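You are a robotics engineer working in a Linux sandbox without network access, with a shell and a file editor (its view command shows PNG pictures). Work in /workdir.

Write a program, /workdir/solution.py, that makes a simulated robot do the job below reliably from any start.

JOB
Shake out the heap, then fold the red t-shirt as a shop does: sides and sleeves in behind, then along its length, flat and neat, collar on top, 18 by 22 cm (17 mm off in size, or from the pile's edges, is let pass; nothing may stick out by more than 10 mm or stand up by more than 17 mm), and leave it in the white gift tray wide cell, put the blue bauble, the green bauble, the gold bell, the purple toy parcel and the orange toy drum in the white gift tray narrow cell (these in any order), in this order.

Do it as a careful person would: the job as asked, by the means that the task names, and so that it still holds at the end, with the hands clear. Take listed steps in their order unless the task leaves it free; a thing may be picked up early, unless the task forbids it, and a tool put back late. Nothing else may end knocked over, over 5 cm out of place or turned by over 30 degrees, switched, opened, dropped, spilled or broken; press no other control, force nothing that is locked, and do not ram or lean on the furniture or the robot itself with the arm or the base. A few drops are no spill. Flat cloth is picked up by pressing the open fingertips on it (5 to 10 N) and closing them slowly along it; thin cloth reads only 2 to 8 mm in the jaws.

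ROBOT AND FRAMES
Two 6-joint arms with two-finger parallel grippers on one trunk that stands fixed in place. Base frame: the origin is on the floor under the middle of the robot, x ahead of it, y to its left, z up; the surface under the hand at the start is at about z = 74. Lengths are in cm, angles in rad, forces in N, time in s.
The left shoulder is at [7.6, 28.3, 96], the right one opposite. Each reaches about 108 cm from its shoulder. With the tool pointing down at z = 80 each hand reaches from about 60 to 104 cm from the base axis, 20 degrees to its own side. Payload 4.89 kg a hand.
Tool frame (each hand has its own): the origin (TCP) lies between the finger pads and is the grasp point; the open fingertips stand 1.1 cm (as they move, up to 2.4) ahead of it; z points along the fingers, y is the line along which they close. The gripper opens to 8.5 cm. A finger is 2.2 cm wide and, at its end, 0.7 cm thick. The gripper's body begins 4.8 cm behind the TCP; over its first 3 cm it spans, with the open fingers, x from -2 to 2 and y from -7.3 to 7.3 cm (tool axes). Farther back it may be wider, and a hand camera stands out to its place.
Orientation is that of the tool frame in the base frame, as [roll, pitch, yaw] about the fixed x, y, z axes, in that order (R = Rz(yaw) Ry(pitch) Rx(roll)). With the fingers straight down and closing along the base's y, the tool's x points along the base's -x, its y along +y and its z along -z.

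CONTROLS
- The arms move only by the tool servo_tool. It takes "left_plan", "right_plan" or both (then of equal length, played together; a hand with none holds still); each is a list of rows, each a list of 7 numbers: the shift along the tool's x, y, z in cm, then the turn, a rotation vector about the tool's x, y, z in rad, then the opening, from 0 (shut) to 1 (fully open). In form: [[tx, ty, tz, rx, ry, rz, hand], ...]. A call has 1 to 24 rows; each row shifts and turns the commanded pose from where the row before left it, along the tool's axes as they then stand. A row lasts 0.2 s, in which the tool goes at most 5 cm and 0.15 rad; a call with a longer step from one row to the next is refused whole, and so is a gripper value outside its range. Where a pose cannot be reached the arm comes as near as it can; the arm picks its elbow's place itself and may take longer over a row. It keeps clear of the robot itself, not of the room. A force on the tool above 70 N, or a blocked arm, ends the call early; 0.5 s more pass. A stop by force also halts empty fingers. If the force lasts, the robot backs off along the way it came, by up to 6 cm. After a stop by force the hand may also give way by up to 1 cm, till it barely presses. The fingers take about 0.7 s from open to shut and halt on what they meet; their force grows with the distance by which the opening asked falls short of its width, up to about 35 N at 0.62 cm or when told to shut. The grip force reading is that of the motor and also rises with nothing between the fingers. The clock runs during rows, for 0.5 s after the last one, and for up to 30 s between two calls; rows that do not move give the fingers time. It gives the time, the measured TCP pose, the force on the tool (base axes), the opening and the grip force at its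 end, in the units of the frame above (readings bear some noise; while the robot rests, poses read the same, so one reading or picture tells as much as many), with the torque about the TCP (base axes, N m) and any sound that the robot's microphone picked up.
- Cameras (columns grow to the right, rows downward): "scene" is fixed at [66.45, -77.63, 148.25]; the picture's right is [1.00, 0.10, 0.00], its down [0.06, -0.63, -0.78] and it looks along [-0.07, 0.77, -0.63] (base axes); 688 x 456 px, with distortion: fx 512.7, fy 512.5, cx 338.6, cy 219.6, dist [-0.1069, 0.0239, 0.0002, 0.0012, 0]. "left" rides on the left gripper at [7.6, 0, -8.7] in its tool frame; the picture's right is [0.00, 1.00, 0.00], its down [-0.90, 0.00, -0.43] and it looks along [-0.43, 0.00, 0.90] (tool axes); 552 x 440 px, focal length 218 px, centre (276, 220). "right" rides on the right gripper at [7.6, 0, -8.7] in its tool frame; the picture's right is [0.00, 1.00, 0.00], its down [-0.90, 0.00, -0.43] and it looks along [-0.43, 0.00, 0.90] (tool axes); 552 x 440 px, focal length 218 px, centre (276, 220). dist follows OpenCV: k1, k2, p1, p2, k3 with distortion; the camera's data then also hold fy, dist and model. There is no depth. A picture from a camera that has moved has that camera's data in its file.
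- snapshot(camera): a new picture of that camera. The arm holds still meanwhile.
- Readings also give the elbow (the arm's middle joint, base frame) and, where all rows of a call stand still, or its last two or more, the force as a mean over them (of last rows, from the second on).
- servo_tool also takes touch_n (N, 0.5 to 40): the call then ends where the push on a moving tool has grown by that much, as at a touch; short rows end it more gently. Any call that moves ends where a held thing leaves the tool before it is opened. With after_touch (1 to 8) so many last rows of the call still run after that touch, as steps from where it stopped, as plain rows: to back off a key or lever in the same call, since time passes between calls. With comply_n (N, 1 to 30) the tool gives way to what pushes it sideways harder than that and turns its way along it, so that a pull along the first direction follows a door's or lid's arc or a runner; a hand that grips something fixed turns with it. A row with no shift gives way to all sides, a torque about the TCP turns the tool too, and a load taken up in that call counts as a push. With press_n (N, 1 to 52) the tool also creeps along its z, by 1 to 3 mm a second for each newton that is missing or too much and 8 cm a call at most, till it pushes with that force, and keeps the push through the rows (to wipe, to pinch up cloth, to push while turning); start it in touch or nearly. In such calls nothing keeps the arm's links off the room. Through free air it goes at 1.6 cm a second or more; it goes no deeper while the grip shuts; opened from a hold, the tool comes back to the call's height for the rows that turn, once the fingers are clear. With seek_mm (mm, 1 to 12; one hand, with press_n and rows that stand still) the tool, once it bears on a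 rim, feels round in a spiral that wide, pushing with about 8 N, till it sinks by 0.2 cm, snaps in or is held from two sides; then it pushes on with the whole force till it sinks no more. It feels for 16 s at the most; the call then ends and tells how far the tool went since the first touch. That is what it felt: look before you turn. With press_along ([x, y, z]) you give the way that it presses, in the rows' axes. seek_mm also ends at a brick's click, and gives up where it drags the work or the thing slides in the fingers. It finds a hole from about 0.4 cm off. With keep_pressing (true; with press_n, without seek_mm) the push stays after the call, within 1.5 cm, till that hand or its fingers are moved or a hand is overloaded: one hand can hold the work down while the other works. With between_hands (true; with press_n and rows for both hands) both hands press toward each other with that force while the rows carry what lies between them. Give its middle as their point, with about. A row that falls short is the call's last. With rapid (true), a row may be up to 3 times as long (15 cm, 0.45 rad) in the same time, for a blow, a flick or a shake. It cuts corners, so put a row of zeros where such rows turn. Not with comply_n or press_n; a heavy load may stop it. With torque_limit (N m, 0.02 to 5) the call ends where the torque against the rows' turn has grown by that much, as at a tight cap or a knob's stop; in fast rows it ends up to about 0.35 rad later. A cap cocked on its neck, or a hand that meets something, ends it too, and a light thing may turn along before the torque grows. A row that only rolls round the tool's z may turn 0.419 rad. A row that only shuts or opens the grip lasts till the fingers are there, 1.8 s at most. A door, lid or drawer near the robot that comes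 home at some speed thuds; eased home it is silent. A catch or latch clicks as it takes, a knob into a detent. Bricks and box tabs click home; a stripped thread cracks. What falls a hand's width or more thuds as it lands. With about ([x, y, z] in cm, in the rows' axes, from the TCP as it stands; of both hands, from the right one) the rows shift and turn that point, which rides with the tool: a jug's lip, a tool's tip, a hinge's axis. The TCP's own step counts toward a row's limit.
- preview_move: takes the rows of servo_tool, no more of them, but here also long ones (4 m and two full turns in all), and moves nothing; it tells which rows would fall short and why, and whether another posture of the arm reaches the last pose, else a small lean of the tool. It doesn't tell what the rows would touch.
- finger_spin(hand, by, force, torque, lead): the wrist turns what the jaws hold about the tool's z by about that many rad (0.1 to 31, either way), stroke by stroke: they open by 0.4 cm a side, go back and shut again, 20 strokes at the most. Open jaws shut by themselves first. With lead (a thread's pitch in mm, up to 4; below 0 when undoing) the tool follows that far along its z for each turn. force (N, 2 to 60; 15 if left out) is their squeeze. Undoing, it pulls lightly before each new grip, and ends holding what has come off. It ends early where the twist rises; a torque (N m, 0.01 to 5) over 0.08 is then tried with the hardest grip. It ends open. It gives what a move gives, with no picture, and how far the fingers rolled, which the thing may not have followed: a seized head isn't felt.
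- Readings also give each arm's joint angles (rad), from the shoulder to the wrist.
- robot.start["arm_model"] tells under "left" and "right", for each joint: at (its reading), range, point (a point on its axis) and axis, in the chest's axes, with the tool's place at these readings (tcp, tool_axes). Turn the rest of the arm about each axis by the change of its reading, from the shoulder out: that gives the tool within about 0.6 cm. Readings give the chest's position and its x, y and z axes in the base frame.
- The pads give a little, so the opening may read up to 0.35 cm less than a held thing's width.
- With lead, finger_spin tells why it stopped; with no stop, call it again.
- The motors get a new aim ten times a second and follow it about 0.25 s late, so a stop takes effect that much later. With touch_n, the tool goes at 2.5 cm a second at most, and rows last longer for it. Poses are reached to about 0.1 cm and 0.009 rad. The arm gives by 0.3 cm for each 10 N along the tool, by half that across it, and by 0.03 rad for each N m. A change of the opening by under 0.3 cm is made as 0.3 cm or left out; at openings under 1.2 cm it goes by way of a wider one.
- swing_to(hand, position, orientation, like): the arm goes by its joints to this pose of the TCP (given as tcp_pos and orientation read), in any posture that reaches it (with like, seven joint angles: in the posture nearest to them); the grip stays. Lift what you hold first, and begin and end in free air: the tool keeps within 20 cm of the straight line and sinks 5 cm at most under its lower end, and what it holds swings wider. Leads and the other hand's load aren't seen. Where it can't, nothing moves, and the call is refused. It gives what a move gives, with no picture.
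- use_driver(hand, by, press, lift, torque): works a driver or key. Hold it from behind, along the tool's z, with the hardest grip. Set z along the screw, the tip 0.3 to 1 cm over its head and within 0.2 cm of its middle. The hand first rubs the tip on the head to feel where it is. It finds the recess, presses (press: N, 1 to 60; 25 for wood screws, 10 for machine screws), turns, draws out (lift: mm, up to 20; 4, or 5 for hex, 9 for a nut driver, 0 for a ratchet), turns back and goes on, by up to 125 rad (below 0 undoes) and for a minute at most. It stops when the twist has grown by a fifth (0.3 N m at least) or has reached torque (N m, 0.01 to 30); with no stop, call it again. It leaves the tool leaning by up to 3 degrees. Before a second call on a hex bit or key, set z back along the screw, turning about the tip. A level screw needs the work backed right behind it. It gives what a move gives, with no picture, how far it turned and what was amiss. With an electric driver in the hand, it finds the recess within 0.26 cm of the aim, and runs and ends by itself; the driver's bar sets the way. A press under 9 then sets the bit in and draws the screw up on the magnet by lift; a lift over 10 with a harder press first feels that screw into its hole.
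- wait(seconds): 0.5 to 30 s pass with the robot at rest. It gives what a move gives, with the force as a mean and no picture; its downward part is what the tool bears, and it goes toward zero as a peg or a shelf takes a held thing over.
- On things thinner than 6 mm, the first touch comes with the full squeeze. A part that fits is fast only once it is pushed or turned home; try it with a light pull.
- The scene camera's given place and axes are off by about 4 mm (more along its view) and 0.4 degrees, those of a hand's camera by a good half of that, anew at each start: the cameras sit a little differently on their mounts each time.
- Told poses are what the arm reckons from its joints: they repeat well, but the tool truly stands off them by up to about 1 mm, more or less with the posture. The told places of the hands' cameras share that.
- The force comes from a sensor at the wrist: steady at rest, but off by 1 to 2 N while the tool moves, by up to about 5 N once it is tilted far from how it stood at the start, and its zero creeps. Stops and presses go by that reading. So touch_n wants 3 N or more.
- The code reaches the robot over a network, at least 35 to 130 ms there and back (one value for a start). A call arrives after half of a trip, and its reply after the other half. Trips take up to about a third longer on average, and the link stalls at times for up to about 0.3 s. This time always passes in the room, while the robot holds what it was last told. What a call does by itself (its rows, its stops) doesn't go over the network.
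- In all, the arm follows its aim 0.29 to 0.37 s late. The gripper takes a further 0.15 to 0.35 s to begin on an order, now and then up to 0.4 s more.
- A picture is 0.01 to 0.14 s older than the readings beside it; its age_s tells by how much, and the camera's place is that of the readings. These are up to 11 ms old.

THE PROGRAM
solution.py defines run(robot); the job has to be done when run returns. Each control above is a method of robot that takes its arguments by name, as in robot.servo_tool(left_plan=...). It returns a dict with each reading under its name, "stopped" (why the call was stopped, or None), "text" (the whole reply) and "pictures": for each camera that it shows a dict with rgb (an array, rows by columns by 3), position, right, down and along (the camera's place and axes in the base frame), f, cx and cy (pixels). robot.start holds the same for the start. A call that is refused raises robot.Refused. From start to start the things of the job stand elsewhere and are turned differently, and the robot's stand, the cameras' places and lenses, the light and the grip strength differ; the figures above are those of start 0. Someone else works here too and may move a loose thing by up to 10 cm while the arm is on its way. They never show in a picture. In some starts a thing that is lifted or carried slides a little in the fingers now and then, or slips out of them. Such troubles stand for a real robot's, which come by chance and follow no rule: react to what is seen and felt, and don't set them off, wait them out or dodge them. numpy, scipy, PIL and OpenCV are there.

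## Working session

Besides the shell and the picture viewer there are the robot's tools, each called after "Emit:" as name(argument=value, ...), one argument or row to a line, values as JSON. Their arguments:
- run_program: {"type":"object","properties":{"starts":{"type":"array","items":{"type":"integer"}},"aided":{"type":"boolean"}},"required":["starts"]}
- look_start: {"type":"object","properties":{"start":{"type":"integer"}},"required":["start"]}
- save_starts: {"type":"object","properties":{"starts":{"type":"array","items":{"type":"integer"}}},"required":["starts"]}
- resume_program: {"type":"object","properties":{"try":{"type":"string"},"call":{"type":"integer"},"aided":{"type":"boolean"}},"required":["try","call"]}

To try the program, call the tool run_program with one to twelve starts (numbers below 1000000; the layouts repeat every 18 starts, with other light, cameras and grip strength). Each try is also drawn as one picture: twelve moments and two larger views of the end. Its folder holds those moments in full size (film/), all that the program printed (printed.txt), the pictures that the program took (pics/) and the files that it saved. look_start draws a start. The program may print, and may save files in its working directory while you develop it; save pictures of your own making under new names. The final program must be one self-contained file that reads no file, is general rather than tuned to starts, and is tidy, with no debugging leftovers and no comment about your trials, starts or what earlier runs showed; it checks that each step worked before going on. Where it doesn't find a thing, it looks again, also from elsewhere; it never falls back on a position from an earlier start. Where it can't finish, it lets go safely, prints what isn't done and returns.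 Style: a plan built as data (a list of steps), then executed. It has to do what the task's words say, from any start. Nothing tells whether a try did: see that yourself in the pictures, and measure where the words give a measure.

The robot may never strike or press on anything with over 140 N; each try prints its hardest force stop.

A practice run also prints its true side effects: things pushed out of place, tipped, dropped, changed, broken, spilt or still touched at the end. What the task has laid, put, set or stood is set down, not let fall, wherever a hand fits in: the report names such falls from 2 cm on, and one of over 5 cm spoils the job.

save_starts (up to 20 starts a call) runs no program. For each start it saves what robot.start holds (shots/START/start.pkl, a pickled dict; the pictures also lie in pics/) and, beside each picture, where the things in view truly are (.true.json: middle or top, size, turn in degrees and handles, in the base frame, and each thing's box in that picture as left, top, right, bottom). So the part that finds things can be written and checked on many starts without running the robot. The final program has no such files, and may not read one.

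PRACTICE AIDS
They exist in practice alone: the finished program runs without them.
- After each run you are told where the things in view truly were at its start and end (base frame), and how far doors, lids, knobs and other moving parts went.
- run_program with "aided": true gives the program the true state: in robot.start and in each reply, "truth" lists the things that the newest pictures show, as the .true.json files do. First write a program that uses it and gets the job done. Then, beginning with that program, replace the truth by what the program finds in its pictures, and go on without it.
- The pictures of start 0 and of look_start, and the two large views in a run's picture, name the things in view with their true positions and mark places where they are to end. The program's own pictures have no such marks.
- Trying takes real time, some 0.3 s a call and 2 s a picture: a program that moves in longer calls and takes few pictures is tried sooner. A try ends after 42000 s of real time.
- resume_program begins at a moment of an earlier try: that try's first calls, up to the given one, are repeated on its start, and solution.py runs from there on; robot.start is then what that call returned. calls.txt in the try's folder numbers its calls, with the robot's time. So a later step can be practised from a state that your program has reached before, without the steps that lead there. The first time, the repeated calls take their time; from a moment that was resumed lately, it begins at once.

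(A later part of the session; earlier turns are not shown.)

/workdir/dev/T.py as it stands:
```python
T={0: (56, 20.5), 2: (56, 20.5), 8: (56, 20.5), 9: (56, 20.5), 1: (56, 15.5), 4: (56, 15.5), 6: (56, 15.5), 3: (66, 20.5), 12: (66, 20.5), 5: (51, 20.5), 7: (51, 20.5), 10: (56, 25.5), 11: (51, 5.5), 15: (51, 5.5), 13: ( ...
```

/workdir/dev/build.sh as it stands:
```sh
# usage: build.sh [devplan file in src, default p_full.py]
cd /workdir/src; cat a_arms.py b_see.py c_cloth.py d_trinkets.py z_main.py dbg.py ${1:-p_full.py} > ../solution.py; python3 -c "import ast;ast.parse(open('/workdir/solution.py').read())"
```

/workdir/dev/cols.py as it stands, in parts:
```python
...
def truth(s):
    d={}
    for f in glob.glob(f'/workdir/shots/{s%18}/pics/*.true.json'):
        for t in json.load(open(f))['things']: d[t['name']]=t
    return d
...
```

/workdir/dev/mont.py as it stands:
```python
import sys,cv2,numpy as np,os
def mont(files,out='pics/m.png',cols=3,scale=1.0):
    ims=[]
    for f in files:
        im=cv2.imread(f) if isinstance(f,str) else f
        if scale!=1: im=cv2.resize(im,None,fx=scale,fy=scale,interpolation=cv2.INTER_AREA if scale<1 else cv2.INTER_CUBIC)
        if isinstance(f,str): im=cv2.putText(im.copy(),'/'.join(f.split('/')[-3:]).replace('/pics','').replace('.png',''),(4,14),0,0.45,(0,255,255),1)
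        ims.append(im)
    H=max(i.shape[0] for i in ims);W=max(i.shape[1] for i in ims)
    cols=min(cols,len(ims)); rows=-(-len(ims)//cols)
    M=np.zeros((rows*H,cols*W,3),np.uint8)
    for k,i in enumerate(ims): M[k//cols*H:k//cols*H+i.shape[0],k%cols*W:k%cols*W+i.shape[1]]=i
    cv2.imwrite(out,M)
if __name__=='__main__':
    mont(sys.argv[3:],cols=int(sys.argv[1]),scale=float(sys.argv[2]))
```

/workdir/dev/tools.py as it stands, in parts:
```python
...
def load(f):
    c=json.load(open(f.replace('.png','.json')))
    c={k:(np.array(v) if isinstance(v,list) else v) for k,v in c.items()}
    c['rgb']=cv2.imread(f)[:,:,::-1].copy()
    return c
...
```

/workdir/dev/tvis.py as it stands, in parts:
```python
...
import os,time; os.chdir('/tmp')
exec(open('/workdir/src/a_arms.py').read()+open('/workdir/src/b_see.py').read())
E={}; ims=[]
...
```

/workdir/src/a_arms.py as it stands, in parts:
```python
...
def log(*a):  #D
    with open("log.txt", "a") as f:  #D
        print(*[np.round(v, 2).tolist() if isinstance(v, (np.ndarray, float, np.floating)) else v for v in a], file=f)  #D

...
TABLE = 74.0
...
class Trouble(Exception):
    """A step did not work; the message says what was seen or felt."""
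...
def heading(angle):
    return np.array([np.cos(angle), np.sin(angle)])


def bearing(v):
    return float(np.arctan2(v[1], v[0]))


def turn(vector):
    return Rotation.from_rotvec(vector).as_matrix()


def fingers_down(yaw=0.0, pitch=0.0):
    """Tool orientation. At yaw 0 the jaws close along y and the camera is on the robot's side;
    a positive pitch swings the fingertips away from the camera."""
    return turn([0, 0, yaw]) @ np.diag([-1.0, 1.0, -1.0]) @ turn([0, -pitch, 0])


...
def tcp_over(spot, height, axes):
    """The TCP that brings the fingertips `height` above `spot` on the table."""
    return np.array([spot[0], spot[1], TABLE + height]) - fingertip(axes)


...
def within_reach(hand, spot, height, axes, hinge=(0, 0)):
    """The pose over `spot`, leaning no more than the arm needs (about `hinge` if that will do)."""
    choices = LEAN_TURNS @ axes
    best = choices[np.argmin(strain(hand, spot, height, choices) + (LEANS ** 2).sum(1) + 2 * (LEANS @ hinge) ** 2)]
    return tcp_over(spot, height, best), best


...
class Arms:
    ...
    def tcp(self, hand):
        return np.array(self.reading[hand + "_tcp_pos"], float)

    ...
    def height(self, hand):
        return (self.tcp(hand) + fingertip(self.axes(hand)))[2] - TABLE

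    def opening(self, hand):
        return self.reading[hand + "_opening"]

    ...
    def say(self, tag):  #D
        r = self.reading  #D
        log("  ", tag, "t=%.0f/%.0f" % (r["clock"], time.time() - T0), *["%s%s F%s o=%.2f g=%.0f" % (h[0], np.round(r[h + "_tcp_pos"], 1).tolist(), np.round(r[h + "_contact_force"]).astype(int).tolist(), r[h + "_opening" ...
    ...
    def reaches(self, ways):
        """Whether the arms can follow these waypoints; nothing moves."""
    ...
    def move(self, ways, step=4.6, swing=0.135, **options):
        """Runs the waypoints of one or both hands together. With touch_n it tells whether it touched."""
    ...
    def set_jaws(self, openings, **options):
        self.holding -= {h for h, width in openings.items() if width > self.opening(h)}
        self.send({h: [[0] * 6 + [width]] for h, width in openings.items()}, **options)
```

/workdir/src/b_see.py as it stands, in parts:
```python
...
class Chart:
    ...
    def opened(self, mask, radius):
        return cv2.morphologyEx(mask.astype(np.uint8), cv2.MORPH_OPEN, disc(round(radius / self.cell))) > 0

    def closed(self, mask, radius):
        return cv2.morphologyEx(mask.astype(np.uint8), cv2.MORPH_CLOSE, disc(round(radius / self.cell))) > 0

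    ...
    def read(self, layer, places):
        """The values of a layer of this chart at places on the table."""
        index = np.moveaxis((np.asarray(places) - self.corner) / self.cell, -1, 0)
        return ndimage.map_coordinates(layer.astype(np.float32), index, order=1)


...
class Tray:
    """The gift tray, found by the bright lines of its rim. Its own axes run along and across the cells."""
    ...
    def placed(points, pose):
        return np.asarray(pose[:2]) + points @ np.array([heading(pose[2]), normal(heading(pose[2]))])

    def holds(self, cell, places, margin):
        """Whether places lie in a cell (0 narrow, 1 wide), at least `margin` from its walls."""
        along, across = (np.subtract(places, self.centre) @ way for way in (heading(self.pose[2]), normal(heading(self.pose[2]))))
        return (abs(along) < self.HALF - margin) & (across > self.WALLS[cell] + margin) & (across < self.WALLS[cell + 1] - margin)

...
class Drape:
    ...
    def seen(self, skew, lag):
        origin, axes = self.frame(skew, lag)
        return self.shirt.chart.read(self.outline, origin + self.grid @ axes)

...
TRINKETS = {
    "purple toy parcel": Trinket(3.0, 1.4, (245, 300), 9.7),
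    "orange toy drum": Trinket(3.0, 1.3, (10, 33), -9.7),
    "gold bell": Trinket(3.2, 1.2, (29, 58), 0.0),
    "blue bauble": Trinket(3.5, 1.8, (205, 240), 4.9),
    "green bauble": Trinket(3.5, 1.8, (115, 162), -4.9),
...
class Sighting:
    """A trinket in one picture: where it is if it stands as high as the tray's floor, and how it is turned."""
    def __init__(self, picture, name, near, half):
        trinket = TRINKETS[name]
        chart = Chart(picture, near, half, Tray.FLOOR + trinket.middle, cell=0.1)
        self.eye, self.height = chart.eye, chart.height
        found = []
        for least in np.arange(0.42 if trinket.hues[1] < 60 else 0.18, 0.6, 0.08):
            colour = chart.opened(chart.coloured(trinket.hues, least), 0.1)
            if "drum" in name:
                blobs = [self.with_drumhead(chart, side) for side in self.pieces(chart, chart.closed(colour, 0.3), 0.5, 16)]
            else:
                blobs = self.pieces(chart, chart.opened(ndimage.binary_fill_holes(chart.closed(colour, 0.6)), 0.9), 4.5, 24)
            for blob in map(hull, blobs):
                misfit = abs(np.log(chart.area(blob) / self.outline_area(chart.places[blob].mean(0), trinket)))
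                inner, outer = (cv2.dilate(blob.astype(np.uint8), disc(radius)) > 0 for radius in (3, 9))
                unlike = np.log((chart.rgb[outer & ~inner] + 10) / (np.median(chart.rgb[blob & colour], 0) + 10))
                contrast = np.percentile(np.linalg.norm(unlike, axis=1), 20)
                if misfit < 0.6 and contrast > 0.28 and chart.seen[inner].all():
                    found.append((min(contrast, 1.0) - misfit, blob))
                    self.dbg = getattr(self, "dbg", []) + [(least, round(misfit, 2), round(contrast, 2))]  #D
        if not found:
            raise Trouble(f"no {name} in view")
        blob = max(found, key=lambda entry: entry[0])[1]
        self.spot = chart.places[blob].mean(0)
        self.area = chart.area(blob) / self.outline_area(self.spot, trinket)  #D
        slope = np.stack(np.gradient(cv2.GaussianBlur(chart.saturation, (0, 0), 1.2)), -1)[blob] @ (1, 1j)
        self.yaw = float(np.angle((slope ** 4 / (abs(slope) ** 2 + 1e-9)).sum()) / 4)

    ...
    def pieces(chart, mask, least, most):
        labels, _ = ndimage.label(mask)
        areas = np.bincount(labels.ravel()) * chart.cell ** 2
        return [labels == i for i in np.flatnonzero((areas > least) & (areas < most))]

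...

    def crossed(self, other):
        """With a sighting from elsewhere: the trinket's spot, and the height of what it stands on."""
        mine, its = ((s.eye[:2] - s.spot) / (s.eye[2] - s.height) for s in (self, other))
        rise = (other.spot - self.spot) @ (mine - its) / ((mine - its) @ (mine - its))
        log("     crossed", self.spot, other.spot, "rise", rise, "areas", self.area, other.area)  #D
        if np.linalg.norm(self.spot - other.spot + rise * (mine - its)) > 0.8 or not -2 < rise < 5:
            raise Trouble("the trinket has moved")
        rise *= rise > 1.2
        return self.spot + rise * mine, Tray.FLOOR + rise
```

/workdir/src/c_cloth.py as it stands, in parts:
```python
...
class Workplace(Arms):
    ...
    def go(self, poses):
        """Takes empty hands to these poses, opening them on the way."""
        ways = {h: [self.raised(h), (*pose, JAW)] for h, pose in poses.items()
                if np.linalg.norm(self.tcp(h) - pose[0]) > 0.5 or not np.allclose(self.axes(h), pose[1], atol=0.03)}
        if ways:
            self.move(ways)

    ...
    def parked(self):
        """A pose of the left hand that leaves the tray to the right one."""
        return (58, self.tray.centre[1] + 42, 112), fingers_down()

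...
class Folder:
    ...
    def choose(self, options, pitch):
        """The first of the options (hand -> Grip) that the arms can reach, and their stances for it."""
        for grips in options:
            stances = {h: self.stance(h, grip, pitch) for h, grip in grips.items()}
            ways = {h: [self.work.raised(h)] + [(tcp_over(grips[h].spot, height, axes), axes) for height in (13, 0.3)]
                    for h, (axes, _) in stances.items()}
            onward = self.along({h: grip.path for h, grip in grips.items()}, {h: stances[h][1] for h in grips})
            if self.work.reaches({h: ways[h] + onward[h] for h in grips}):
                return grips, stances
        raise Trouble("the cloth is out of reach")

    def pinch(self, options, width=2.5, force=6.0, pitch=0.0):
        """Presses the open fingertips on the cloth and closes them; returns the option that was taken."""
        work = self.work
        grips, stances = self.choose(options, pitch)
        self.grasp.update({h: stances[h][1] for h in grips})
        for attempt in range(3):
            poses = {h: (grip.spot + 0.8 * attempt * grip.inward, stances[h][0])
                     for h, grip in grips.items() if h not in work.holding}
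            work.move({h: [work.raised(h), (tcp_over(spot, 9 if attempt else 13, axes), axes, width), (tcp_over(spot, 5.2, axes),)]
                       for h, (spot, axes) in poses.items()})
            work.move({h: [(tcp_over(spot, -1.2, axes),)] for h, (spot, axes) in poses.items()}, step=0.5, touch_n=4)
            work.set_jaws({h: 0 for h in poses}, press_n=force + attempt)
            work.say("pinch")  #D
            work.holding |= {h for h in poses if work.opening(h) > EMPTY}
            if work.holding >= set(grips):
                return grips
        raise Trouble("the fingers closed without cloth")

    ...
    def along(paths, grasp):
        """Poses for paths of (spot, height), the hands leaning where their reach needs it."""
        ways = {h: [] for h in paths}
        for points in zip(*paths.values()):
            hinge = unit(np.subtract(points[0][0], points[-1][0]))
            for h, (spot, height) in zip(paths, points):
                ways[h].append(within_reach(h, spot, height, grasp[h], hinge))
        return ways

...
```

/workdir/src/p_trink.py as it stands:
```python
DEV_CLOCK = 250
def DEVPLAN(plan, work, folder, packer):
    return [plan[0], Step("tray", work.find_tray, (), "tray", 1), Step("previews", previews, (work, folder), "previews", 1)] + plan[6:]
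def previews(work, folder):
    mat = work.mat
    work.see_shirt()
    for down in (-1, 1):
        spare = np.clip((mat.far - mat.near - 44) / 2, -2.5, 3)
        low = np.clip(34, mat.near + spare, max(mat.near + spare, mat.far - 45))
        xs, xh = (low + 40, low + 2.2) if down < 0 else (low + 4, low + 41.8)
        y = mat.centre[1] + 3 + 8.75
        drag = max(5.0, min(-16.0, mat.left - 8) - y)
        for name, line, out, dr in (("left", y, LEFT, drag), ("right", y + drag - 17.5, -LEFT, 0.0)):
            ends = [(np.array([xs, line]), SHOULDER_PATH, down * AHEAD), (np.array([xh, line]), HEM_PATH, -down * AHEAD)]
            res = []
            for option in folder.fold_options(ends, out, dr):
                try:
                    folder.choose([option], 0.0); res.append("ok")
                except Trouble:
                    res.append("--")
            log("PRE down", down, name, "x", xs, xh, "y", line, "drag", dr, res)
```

```bash
cd /workdir && for s in 31 28 21 35; do echo "== $s"; grep -A1 SHORT runs/024_start$s/log.txt | head -2 | cut -c1-400; done; grep -h -E "gripped|touched| set " runs/024_start*/log.txt | cut -d']' -f3- | cut -c1-100; grep -h PREVIEW runs/024_start29/log.txt | cut -c1-300
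```

```text
== 31
   SHORT t=31/28 l[57.9, 47.3, 112.1] F[0, 0, -1] o=8.53 g=0 r[78.9, 8.0, 107.9] F[0, -1, 0] o=8.53 g=0
     want [80.29, 10.88, 108.0] ['right hand out of reach, approached as far as the arm can: row 12 (row 12: joint 3 at its end (1 is at the shoulder); short by 3.1 cm and 0.0 rad)']
== 28
   SHORT t=27/23 l[58.0, 67.3, 112.0] F[0, 0, 1] o=8.52 g=0 r[66.1, 24.5, 107.8] F[-1, 0, 0] o=8.52 g=0
     want [69.87, 31.08, 108.0] ['right hand out of reach, approached as far as the arm can: row 11 (row 11: joint 3 at its end (1 is at the shoulder); short by 3.3 cm and 0.0 rad)']
== 21
   SHORT t=74/66 l[57.9, 62.7, 112.2] F[0, 0, 0] o=8.51 g=0 r[73.9, 15.7, 107.8] F[1, 0, 0] o=8.47 g=0
     want [80.1, 25.85, 108.0] ['right hand out of reach, approached as far as the arm can: row 10 (row 10: joint 3 at its end (1 is at the shoulder); short by 3.4 cm and 0.0 rad)']
== 35
   SHORT t=24/25 l[58.1, 52.1, 112.0] F[0, 0, 1] o=8.51 g=0 r[77.1, 10.8, 107.6] F[0, 0, 0] o=8.51 g=0
     want [80.17, 15.66, 108.0] ['right hand out of reach, approached as far as the arm can: row 11 (row 11: joint 3 at its end (1 is at the shoulder); short by 1.6 cm and 0.0 rad)']
 o=8.51 g=0 r[45.3, 22.3, 77.0] F[0, 0, 1] o=2.73 g=30
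 o=8.51 g=0 r[75.9, 8.5, 77.0] F[0, 0, 1] o=2.68 g=29
 o=8.51 g=0 r[44.8, 28.6, 77.0] F[0, 0, 0] o=2.99 g=29
 o=8.51 g=0 r[56.3, 8.4, 76.9] F[0, 0, 1] o=2.99 g=30
 o=8.51 g=0 r[30.1, 25.2, 78.6] F[0, 1, 1] o=2.77 g=36
 o=8.51 g=0 r[60.8, 8.7, 80.4] F[-4, -1, 5] o=2.71 g=35
 o=8.51 g=0 r[30.1, 25.3, 78.7] F[0, 1, 1] o=2.71 g=36
 o=8.52 g=0 r[35.2, 32.0, 76.9] F[0, 0, 1] o=2.48 g=38
 o=8.52 g=0 r[65.8, 8.4, 76.9] F[0, 0, 0] o=2.40 g=38
 o=8.51 g=0 r[32.2, 8.3, 76.9] F[0, 0, 1] o=2.81 g=21
 o=8.51 g=0 r[60.8, -6.4, 76.9] F[0, 0, 2] o=2.81 g=21
 o=8.51 g=0 r[32.7, 14.6, 77.0] F[0, 0, 1] o=3.00 g=22
 o=8.51 g=0 r[41.5, -6.6, 77.0] F[0, 0, 1] o=3.00 g=20
 o=8.52 g=0 r[37.8, 23.3, 77.0] F[0, 0, 1] o=2.60 g=29
 o=8.52 g=0 r[66.0, -1.7, 77.0] F[0, 0, 1] o=2.60 g=29
 o=8.52 g=0 r[37.8, 29.7, 77.0] F[0, -1, 1] o=3.00 g=29
 o=8.52 g=0 r[46.6, -1.8, 77.0] F[0, 0, 1] o=3.00 g=28
   PREVIEW left hand would fall short: row 2 (row 2: the arm would meet the other arm; short by 8.9 cm and 0.07 rad; another posture of the arm reaches the last pose) | right hand would fall short: row 2 (row 2: the arm would meet the other arm; short by 4.4 cm and 0.035 r
```

```bash
cd /workdir && ls runs/024_start23/pics | grep png | tr '\n' ' '; cat runs/024_start23/calls.txt | sed -n 18,42p | cut -c1-150; python3 dev/mont.py 3 0.8 $(ls runs/024_start23/pics/*right.png | sed -n '4p;8p;9p;10p;11p') $(ls runs/024_start29/pics/*right.png | tail -5 | head -1)
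```

```text
000_left.png 000_right.png 000_scene.png 002_right.png 004_left.png 007_right.png 008_scene.png 023_right.png 025_right.png 028_right.png 030_right.png 033_right.png 035_right.png 037_right.png 053_right.png 056_right.png 058_right.png 061_right.png 063_right.png 066_right.png 068_right.png 071_right.png 073_right.png 076_right.png 078_right.png 081_right.png 083_right.png 086_right.png 088_right.png 091_right.png 093_right.png 096_right.png 098_right.png 101_right.png 103_right.png 105_right.png 108_right.png 110_right.png 113_right.png 18 8.2 s preview_move
19 8.3 s preview_move
20 12.8 s servo_tool
21 12.8 s snapshot
22 16.5 s servo_tool
23 16.5 s snapshot
24 19.0 s servo_tool
25 19.0 s snapshot
26 21.2 s servo_tool
27 21.3 s snapshot
28 24.6 s servo_tool
29 24.6 s snapshot
30 27.1 s servo_tool
31 27.2 s snapshot
32 28.7 s servo_tool
33 28.8 s snapshot
34 30.1 s servo_tool
35 32.9 s servo_tool
36 34.9 s servo_tool
37 38.4 s servo_tool
38 40.3 s servo_tool
39 43.6 s servo_tool
40 46.1 s servo_tool
41 47.5 s servo_tool
42 48.6 s servo_tool
```

View /workdir/pics/m.png

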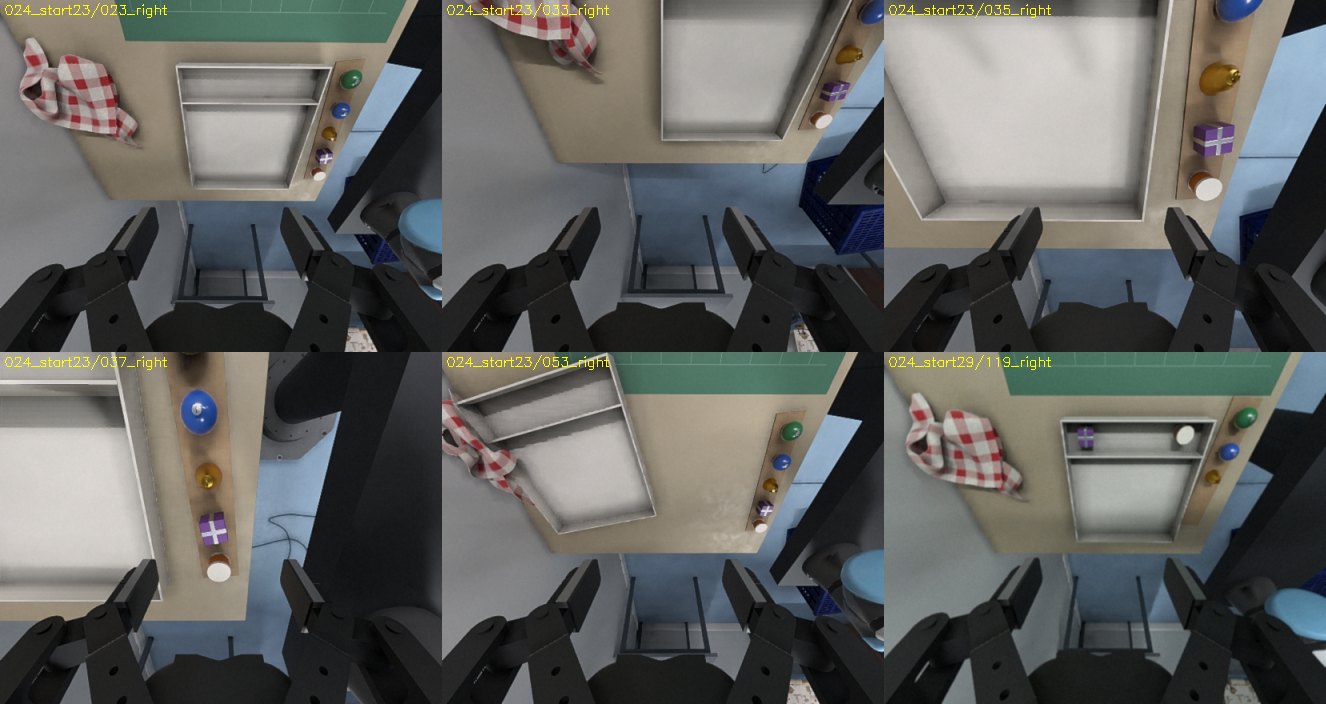

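```bash
cd /workdir && for s in 31 28 21 35; do echo "== $s"; grep -E "PRE" runs/024_start$s/log.txt | cut -c1-215 | sed 's/hand would fall short//g; s/another posture of the arm//; s/(1 is at the shoulder)//g'; done; python3 - <<'E'
import sys; sys.path.insert(0,'/workdir/dev')
from cols import *
for s in range(18):
    t=truth(s); print(s,T[s],[(n.split()[0][:2],t[n]['centre'][:2]) for n in ('green bauble','orange toy drum') if n in t])
E
```

```text
== 31
   PREVIEW left : row 7, 8, 9 (row 7: joint 3 at its end ; short by 1.6 cm and 0.052 rad;  reaches the last pose)
PRE down -1 left x 80.6 42.8 y -30.2 drag 8.4 ['ok', '--', 'ok', 'ok']
   PREVIEW left : row 2, 3, 4, 5, 13, 14, 15 (row 2: joint 3 at its end ; short by 6.9 cm and 0.175 rad; no clear posture reaches the last pose from here)
PRE down -1 right x 80.6 42.8 y -39.3 drag 0.0 ['ok', '--']
   PREVIEW left : row 7, 8 (row 7: the arm would meet the other arm; short by 8.4 cm and 0.105 rad;  reaches the last pose) | right : row 9, 10 (ro
   PREVIEW left : row 8, 9 (row 8: joint 3 at its end ; short by 1.5 cm and 0.0 rad;  reaches the last pose)
   PREVIEW left : row 7, 8, 9 (row 7: the arm would meet the other arm; short by 8.5 cm and 0.0 rad;  reaches the last pose) | right : row 9, 10 (r
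PRE down 1 left x 44.6 82.4 y -30.2 drag 8.4 ['--', '--', '--', 'ok']
   PREVIEW left : row 2, 7, 8, 10 (row 2: the arm would meet the other arm; short by 2.9 cm and 0.017 rad;  reaches the last pose) | right : row 2,
   PREVIEW left : row 2, 3, 4, 5, 13, 14, 15 (row 2: joint 3 at its end ; short by 9.3 cm and 0.227 rad; no clear posture reaches the last pose from here)
PRE down 1 right x 44.6 82.4 y -39.3 drag 0.0 ['--', '--']
== 28
PRE down -1 left x 73.0 35.2 y -9.85 drag 5.0 ['ok', 'ok', 'ok', 'ok']
PRE down -1 right x 73.0 35.2 y -22.35 drag 0.0 ['ok', 'ok']
   PREVIEW left : row 7 (row 7: the arm would meet the other arm; short by 2.1 cm and 0.017 rad;  reaches the last pose)
   PREVIEW left : row 7, 8 (row 7: the arm would meet the other arm; short by 4.0 cm and 0.0 rad;  reaches the last pose)
PRE down 1 left x 37.0 74.8 y -9.85 drag 5.0 ['--', 'ok', '--', 'ok']
PRE down 1 right x 37.0 74.8 y -22.35 drag 0.0 ['ok', 'ok']
== 21
PRE down -1 left x 81.0 43.2 y -15.35 drag 5.0 ['ok', 'ok', 'ok', 'ok']
PRE down -1 right x 81.0 43.2 y -27.85 drag 0.0 ['ok', 'ok']
   PREVIEW left : row 6, 7, 8, 9 (row 6: the arm would meet the other arm; short by 0.4 cm and 0.0 rad;  reaches the last pose) | right : row 9, 10
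   PREVIEW left : row 7, 8, 9 (row 7: the arm would meet the other arm; short by 8.6 cm and 0.0 rad;  reaches the last pose) | right : row 9 (row 9
PRE down 1 left x 45.0 82.8 y -15.35 drag 5.0 ['--', 'ok', '--', 'ok']
PRE down 1 right x 45.0 82.8 y -27.85 drag 0.0 ['ok', 'ok']
== 35
PRE down -1 left x 80.1 42.3 y -25.11 drag 8.89 ['ok', 'ok', 'ok', 'ok']
PRE down -1 right x 80.1 42.3 y -33.72 drag 0.0 ['ok', 'ok']
   PREVIEW left : row 7, 8, 9 (row 7: the arm would meet the other arm; short by 8.2 cm and 0.0 rad;  reaches the last pose) | right : row 9, 10 (r
   PREVIEW left : row 7, 8, 9 (row 7: the arm would meet the other arm; short by 8.2 cm and 0.0 rad;  reaches the last pose) | right : row 9, 10 (r
PRE down 1 left x 44.1 81.9 y -25.11 drag 8.89 ['--', 'ok', '--', 'ok']
   PREVIEW left : row 7 (row 7: the arm would meet the other arm; short by 6.9 cm and 0.0 rad;  reaches the last pose)
   PREVIEW left : row 3, 14, 15 (row 3: joint 3 at its end ; short by 3.2 cm and 0.0 rad; no clear posture reaches the last pose from here)
PRE down 1 right x 44.1 81.9 y -33.72 drag 0.0 ['--', '--']
0 (56, 20.5) [('gr', [37.4, 5.4]), ('or', [35.9, 29.4])]
1 (56, 15.5) [('gr', [36.0, 4.2]), ('or', [34.6, 28.1])]
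2 (56, 20.5) [('gr', [37.5, 9.1]), ('or', [36.8, 33.1])]
3 (66, 20.5) [('gr', [46.2, 4.3]), ('or', [44.6, 28.2])]
4 (56, 15.5) [('gr', [37.1, 6.3]), ('or', [36.6, 30.3])]
5 (51, 20.5) [('gr', [31.6, 7.6]), ('or', [29.3, 31.5])]
6 (56, 15.5) [('gr', [37.1, 6.8]), ('or', [33.1, 30.5])]
7 (51, 20.5) [('gr', [30.7, 3.7]), ('or', [32.0, 27.7])]
8 (56, 20.5) [('gr', [36.5, 14.1]), ('or', [34.4, 38.0])]
9 (56, 20.5) [('gr', [37.4, 7.6]), ('or', [36.5, 31.5])]
10 (56, 25.5) [('gr', [35.5, 10.5]), ('or', [36.7, 34.4])]
11 (51, 5.5) [('gr', [30.8, -9.8]), ('or', [32.3, 14.2])]
12 (66, 20.5) [('gr', [46.0, 5.7]), ('or', [47.0, 29.7])]
13 (66, 5.5) [('gr', [47.3, -2.8]), ('or', [47.6, 21.2])]
14 (61, 15.5) [('gr', [39.8, 7.5]), ('or', [41.9, 31.4])]
15 (51, 5.5) [('gr', [29.6, -8.4]), ('or', [31.8, 15.5])]
16 (56, 10.5) [('gr', [37.2, 5.5]), ('or', [37.4, 29.5])]
17 (66, 10.5) [('gr', [45.5, -4.3]), ('or', [47.0, 19.6])]
```

```bash
cd /workdir && python3 - <<'E'
s=open('src/c_cloth.py').read()
s=s.replace('''        """Poses for paths of (spot, height), the hands leaning where their reach needs it."""''','''        """Poses for paths of (spot, height). The hands lean where their reach needs it,
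        and apart where one works behind the other, so that the arms pass each other."""''')
s=s.replace('''                ways[h].append(within_reach(h, spot, height, grasp[h], hinge))''','''                splay = 0.6 * hinge[0] ** 2 * min(1, height / 9) * (-1 if h == "left" else 1)
                ways[h].append(within_reach(h, spot, height, turn([splay, 0, 0]) @ grasp[h], hinge))''')
s=s.replace("for height in (13, 0.3)]","for height in (8, 0.3)]")
s=s.replace("(tcp_over(spot, 9 if attempt else 13, axes), axes, width)","(tcp_over(spot, 13 if len(grips) == 1 else 8, axes), axes, width)")
open('src/c_cloth.py','w').write(s)
s=open('src/b_see.py').read()
a=s.index("    def crossed(self, other):")
s=s[:a]+'''    def crossed(self, other):
        """With a sighting from elsewhere: the trinket's spot, and the height of what it stands on."""
        mine, its = ((s.eye[:2] - s.spot) / (s.eye[2] - s.height) for s in (self, other))
        rise = (other.spot - self.spot) @ (mine - its) / ((mine - its) @ (mine - its))
        log("     crossed", self.spot, other.spot, "rise", rise, "areas", self.area, other.area)  #D
        if np.linalg.norm(self.spot - other.spot + rise * (mine - its)) > 0.9 or not -2 < rise < 5:
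            raise Trouble("it has moved")
        return self.spot + rise * mine, Tray.FLOOR + rise
'''
open('src/b_see.py','w').write(s)
E
cat > src/d_trinkets.py <<'E'


# ------------------------------------------------------------------ the trinkets

# Places of the hand, from the tray's middle: over the narrow cell first, then along the card, then farther off.
LOOKOUTS = [(4, -10), (-6, 5), (-6, 17), (-18, -8), (-18, 10), (-6, -26), (12, 6), (18, -24)]
LIFT = 5.0                  # clears the tray's rim and the other trinkets
SQUEEZE = 0.14              # the opening asked lies this far under a trinket's width: the parcel is only card


class Packer:
    """The steps that concern the trinkets; the right hand does them all."""

    def __init__(self, work):
        self.work = work
        self.spots = {}             # where the trinkets lay at the last look round
        self.origin = None          # the TCP at which the one in the hand was picked up

    @staticmethod
    def over(spot, height, axes):
        """The TCP that has the fingertips at `height` and the middle of the pads over `spot`."""
        return np.array([*(spot - 0.9 * axes[:2, 2]), tcp_over(spot, height, axes)[2]])

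    def pitch_for(self, stations):
        """The least pitch with which the hand gets to all stations (spot, height, yaw)."""
        for pitch in (0, 0.15, 0.3, 0.45, -0.25):
            poses = [(spot, height, fingers_down(yaw, pitch)) for spot, height, yaw in stations]
            if self.work.reaches({"right": [(self.over(*pose), pose[2]) for pose in poses]}):
                return pitch
        raise Trouble("it is out of reach")

    def view(self, spot, height):
        axes = fingers_down(np.pi / 2, self.pitch_for([(spot, height, np.pi / 2)]))
        self.work.go({"right": (self.over(spot, height, axes), axes)})
        return self.work.picture("right")

    def look_round(self, wanted):
        """Finds the tray and the trinkets afresh, looking from further places until all `wanted` are seen."""
        work, self.spots = self.work, {}
        work.go({"left": work.parked()})
        for shift in ((-2, -12), (-2, -2), (8, -16), (-10, -20)):
            with suppress(Trouble):
                work.tray = Tray(self.view(work.tray.centre + shift, 32), work.tray.centre)
                break
        else:
            raise Trouble("the gift tray is not in view")
        for shift in LOOKOUTS:
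            with suppress(Trouble):
                picture = self.view(work.tray.centre + shift, 16)
                for name in set(TRINKETS) - set(self.spots):
                    with suppress(Trouble):
                        self.spots[name] = Sighting(picture, name, work.tray.centre + shift, (28, 19)).spot
            log("look t=%.0f" % work.reading["clock"], shift, "tray", work.tray.pose, work.tray.score, {n.split()[0]: np.round(s, 1).tolist() for n, s in sorted(self.spots.items())})  #D
            if set(wanted) <= set(self.spots):
                return
        raise Trouble("not in view: " + ", ".join(set(wanted) - set(self.spots)))

    def packed(self, name):
        return name in self.spots and self.work.tray.holds(0, self.spots[name], 0.3)

    def sight(self, name):
        """From two close views: the trinket's spot, the height of what it stands on, and its turn."""
        aside = Sighting(self.view(self.spots[name] + (12, 2.6), 10.5), name, self.spots[name], (9, 9))
        above = Sighting(self.view(aside.spot + (0, -1), 10.5), name, aside.spot, (9, 9))
        spot, ground = above.crossed(aside)
        if self.work.tray.holds(1, spot, 2.0) and ground > 1.4:     # on the shirt
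            return spot, ground, above.yaw
        return above.spot, Tray.FLOOR, above.yaw

    def clearance(self, name, places):
        """How far places are from the other trinkets and the tray's walls."""
        tray = self.work.tray
        gaps = [np.linalg.norm(places[:, None] - tray.placed(tray.LINES, tray.pose), axis=-1).min(1)]
        gaps += [np.linalg.norm(places - spot, axis=1) - 1.8 for other, spot in self.spots.items() if other != name]
        return np.min(gaps, 0)

    def closing_line(self, name, spot, yaw):
        """The bearing along which to close: with room for the fingers, and square to the parcel's faces."""
        along = bearing(self.work.tray.along)
        if "parcel" in name:
            angles = along + (yaw - along + np.pi / 4) % (np.pi / 2) - np.pi / 4 + np.array([0, -np.pi / 2])
        else:
            angles = along + np.arange(-2.0, 1.1, 0.2)
        reach = TRINKETS[name].width / 2 + 1.5
        room = [self.clearance(name, spot + reach * np.array([heading(a), -heading(a)])).min() for a in angles]
        return angles[np.argmax(np.minimum(room, 1.2) - 0.4 * abs(angles - along))]

    def free_slot(self, name):
        """The trinket's own place in the narrow cell, or the roomiest one if that is taken."""
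        tray, slots = self.work.tray, np.linspace(-9.7, 9.7, 49)
        places = tray.narrow + slots[:, None] * tray.along
        gaps = [np.linalg.norm(places - spot, axis=1) for other, spot in self.spots.items() if other != name]
        return places[np.argmax(np.min([*gaps, np.full(49, 4.7)], 0) - 0.1 * abs(slots - TRINKETS[name].slot))]

    def lower(self, by):
        """Lowers the hand until it or what it holds touches something; tells whether it did."""
        return self.work.move({"right": [(self.work.tcp("right") - (0, 0, by),)]}, step=0.4, touch_n=3.5)

    def gripping(self):
        return self.work.reading["right_grip_force"] > 3

    def pick(self, name, spot, ground, axes):
        """Sets the open fingers round the trinket and closes them no harder than need be."""
        work, width = self.work, TRINKETS[name].width
        work.move({"right": [(self.over(spot, ground + 7, axes), axes, width + 1.7), (self.over(spot, ground + 4.6, axes),)]})
        if self.lower(4.0 if ground > 1 else 4.45):
            work.say("touched")  #D
            if work.height("right") > ground + 1.3:
                work.move({"right": [(self.over(spot, ground + 7, axes),)]})
                raise Trouble("the fingers met something beside it")
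            work.move({"right": [(work.tcp("right") + (0, 0, 0.35),)]})
        self.origin = work.tcp("right")
        for less in (0, 0.32, 0.64):
            work.set_jaws({"right": width - SQUEEZE - less})
            work.say("gripped")  #D
            if self.gripping():
                return
        raise Trouble("the fingers did not close on it")

    def set_down(self, tcp, axes):
        """Carries the trinket low to over `tcp` and lowers it till it touches; returns by how much it stayed high."""
        work = self.work
        z = self.origin[2] + LIFT
        work.move({"right": [((*work.tcp("right")[:2], z),), ((*tcp[:2], z), axes)]}, step=3.0)
        work.say("carried")  #D
        if not self.gripping():
            raise Trouble("it slipped out of the fingers")
        self.lower(z - tcp[2] + 0.6)
        work.say("set")  #D
        return work.tcp("right")[2] - tcp[2]

    def open_and_rise(self):
        work, self.origin = self.work, None
        work.set_jaws({"right": work.opening("right") + 0.9})
        work.move({"right": [(work.tcp("right") + (0, 0, 3),)]}, step=1.5)
        work.move({"right": [((*work.tcp("right")[:2], TABLE + 13),)]})

    def pack(self, name):
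        """Sets one trinket down in the narrow cell and sees that it is there."""
        work = self.work
        if name not in self.spots:
            self.look_round([name])
        if not self.packed(name):
            spot, ground, turned = self.sight(name)
            slot = self.free_slot(name)
            yaws = np.array([self.closing_line(name, spot, turned), bearing(work.tray.along)]) + np.pi / 2
            pitch = self.pitch_for([(spot, 8, yaws[0]), (spot, 0, yaws[0]), (slot, 6, yaws[1]), (slot, 0, yaws[1])])
            log("pick", name, spot, ground, "yaw %.0f" % np.degrees(turned), "closing", yaws[0], "pitch", pitch, "slot", slot)  #D
            self.pick(name, spot, ground, fingers_down(yaws[0], pitch))
            axes = fingers_down(yaws[1], pitch)
            if self.set_down(self.over(slot, work.height("right") - ground + Tray.FLOOR, axes), axes) > 1.6:
                raise Trouble("it met something above the cell's floor")
            self.open_and_rise()
            self.look_round([name])
        if not self.packed(name):
            raise Trouble("it does not lie in the narrow cell")

    def check_all(self):
        self.look_round(TRINKETS)
        astray = [name for name in TRINKETS if not self.packed(name)]
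        if astray:
            raise Trouble("not in the narrow cell: " + ", ".join(astray))

    def let_go(self):
        """Takes a trinket that is still held back to where it was picked up."""
        self.spots = {}
        if self.origin is not None:
            if self.gripping():
                with suppress(Trouble):
                    self.set_down(self.origin, self.work.axes("right"))
            self.open_and_rise()
E
python3 - <<'E'
s=open('/workdir/src/p_trink.py').read()
s=s.replace("y = mat.centre[1] + 3 + 8.75","y = mat.centre[1] + 3 + 8.75").replace("y + drag - 17.5,","y + drag - 19.5,").replace("DEV_CLOCK = 250","DEV_CLOCK = 330")
open('/workdir/src/p_trink.py','w').write(s)
E
cat > dev/tvis2.py <<'E'
# offline check of Sighting on the pictures of a trinket run: tvis2.py runprefix
import sys,glob,re; sys.path.insert(0,'/workdir/dev')
from cols import *
import os; os.chdir('/tmp')
exec(open('/workdir/src/a_arms.py').read()+open('/workdir/src/b_see.py').read())
ims=[]
for f in sys.argv[2:]:
    c=load('/workdir/'+f); n=[k for k in TRINKETS if sys.argv[1] in k][0]
    try:
        g=Sighting(c,n,c['position'][:2]+(0,7.6),(28,19)); print(f,g.spot.round(1),[tuple(round(float(x),2) for x in d) for d in g.dbg])
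    except Trouble as e: print(f,e)
E
python3 - <<'E'
import sys; sys.path.insert(0,'/workdir/dev')
from cols import *
import os; os.chdir('/tmp')
exec(open('/workdir/src/a_arms.py').read()+open('/workdir/src/b_see.py').read().replace("                if misfit < 0.6 and","                print(round(least,2),chart.places[blob].mean(0).round(1),'misfit %.2f contrast %.2f'%(misfit,contrast))\n                if misfit < 0.6 and"))
for f,near in (('023',(30,25)),('035',(30,25)),('037',(30,25))):
    print(f)
    try: Sighting(load(f'/workdir/runs/024_start23/pics/{f}_right.png'),'purple toy parcel',near,(9,9))
    except Trouble as e: print(e)
E
python3 dev/ov.py 22 38 16 36 16 75.8 3 runs/024_start23/pics/0{23,35,37}_right.png
```

```text
023
no purple toy parcel in view
035
0.18 [29.1 25.9] misfit 0.02 contrast 0.59
0.26 [29.2 26. ] misfit 0.09 contrast 0.58
0.34 [29.2 26. ] misfit 0.29 contrast 0.56
0.42 [29.2 25.9] misfit 0.67 contrast 0.19
037
0.18 [30.1 25.9] misfit 0.20 contrast 0.52
0.26 [30.1 25.9] misfit 0.13 contrast 0.52
0.34 [30.1 25.7] misfit 0.01 contrast 0.46
```

View /workdir/pics/m.png

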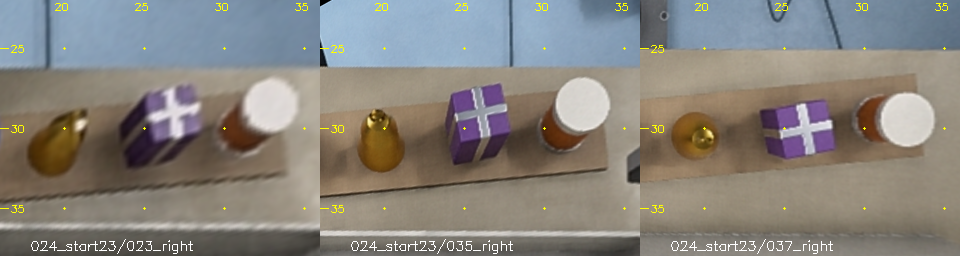

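```bash
cd /workdir && python3 - <<'E'
s=open('src/b_see.py').read()
s=s.replace("blobs = self.pieces(chart, chart.opened(ndimage.binary_fill_holes(chart.closed(colour, 0.6)), 0.9), 4.5, 24)",
"whole = ndimage.binary_fill_holes(chart.closed(colour, 1.1 if \"parcel\" in name else 0.6))\n                blobs = self.pieces(chart, chart.opened(whole, 0.9), 4.5, 24)")
s=s.replace("(245, 300)","(245, 315)")
open('src/b_see.py','w').write(s)
E
python3 dev/tvis.py | sed 's/np.float[36][24]//g' | tail -12; bash dev/build.sh p_trink.py
```

```text
   FAR shots/0/pics/000_right.png orange toy drum [-0.1 -3. ] area 1.09 [((0.42), (0.18), (1.15)), ((0.5), (0.14), (1.14)), ((0.5800000000000001), (0.08), (1.11))] inview False angle 46
   FAR shots/13/pics/000_right.png orange toy drum [  2.7 -14. ] area 1.21 [((0.42), (0.59), (0.48)), ((0.5), (0.19), (0.5))] inview False angle 54
   MISS runs/018_start15/pics/002_left.png orange toy drum [251.  50.] angle 24
   MISS runs/018_start3/pics/128_left.png green bauble [145.  39.] angle 39
purple toy parcel 29 mean [-0.2  -0.04  1.05  0.54 -1.05] min [ -0.72  -0.8    0.9    0.42 -11.83] max [0.26 0.38 1.35 0.77 6.49]
gold bell 35 mean [ 0.21 -0.07  0.94  0.91 -7.8 ] min [ -0.72  -1.11   0.8    0.67 -35.76] max [ 0.85  0.96  1.02  1.09 20.77]
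blue bauble 32 mean [-0.12 -0.1   0.92  0.89  7.86] min [ -0.75  -1.03   0.76   0.71 -43.03] max [ 0.34  0.6   1.    1.04 44.85]
green bauble 28 mean [-0.12 -0.1   0.77  0.68  4.48] min [ -0.73  -1.12   0.57   0.46 -44.47] max [ 0.36  0.3   0.98  0.94 43.53]
orange toy drum 16 mean [ -0.34   0.02   1.06   0.87 -18.66] min [ -0.82  -0.64   1.01   0.44 -42.14] max [ 0.09  0.31  1.12  1.19 40.34]
```

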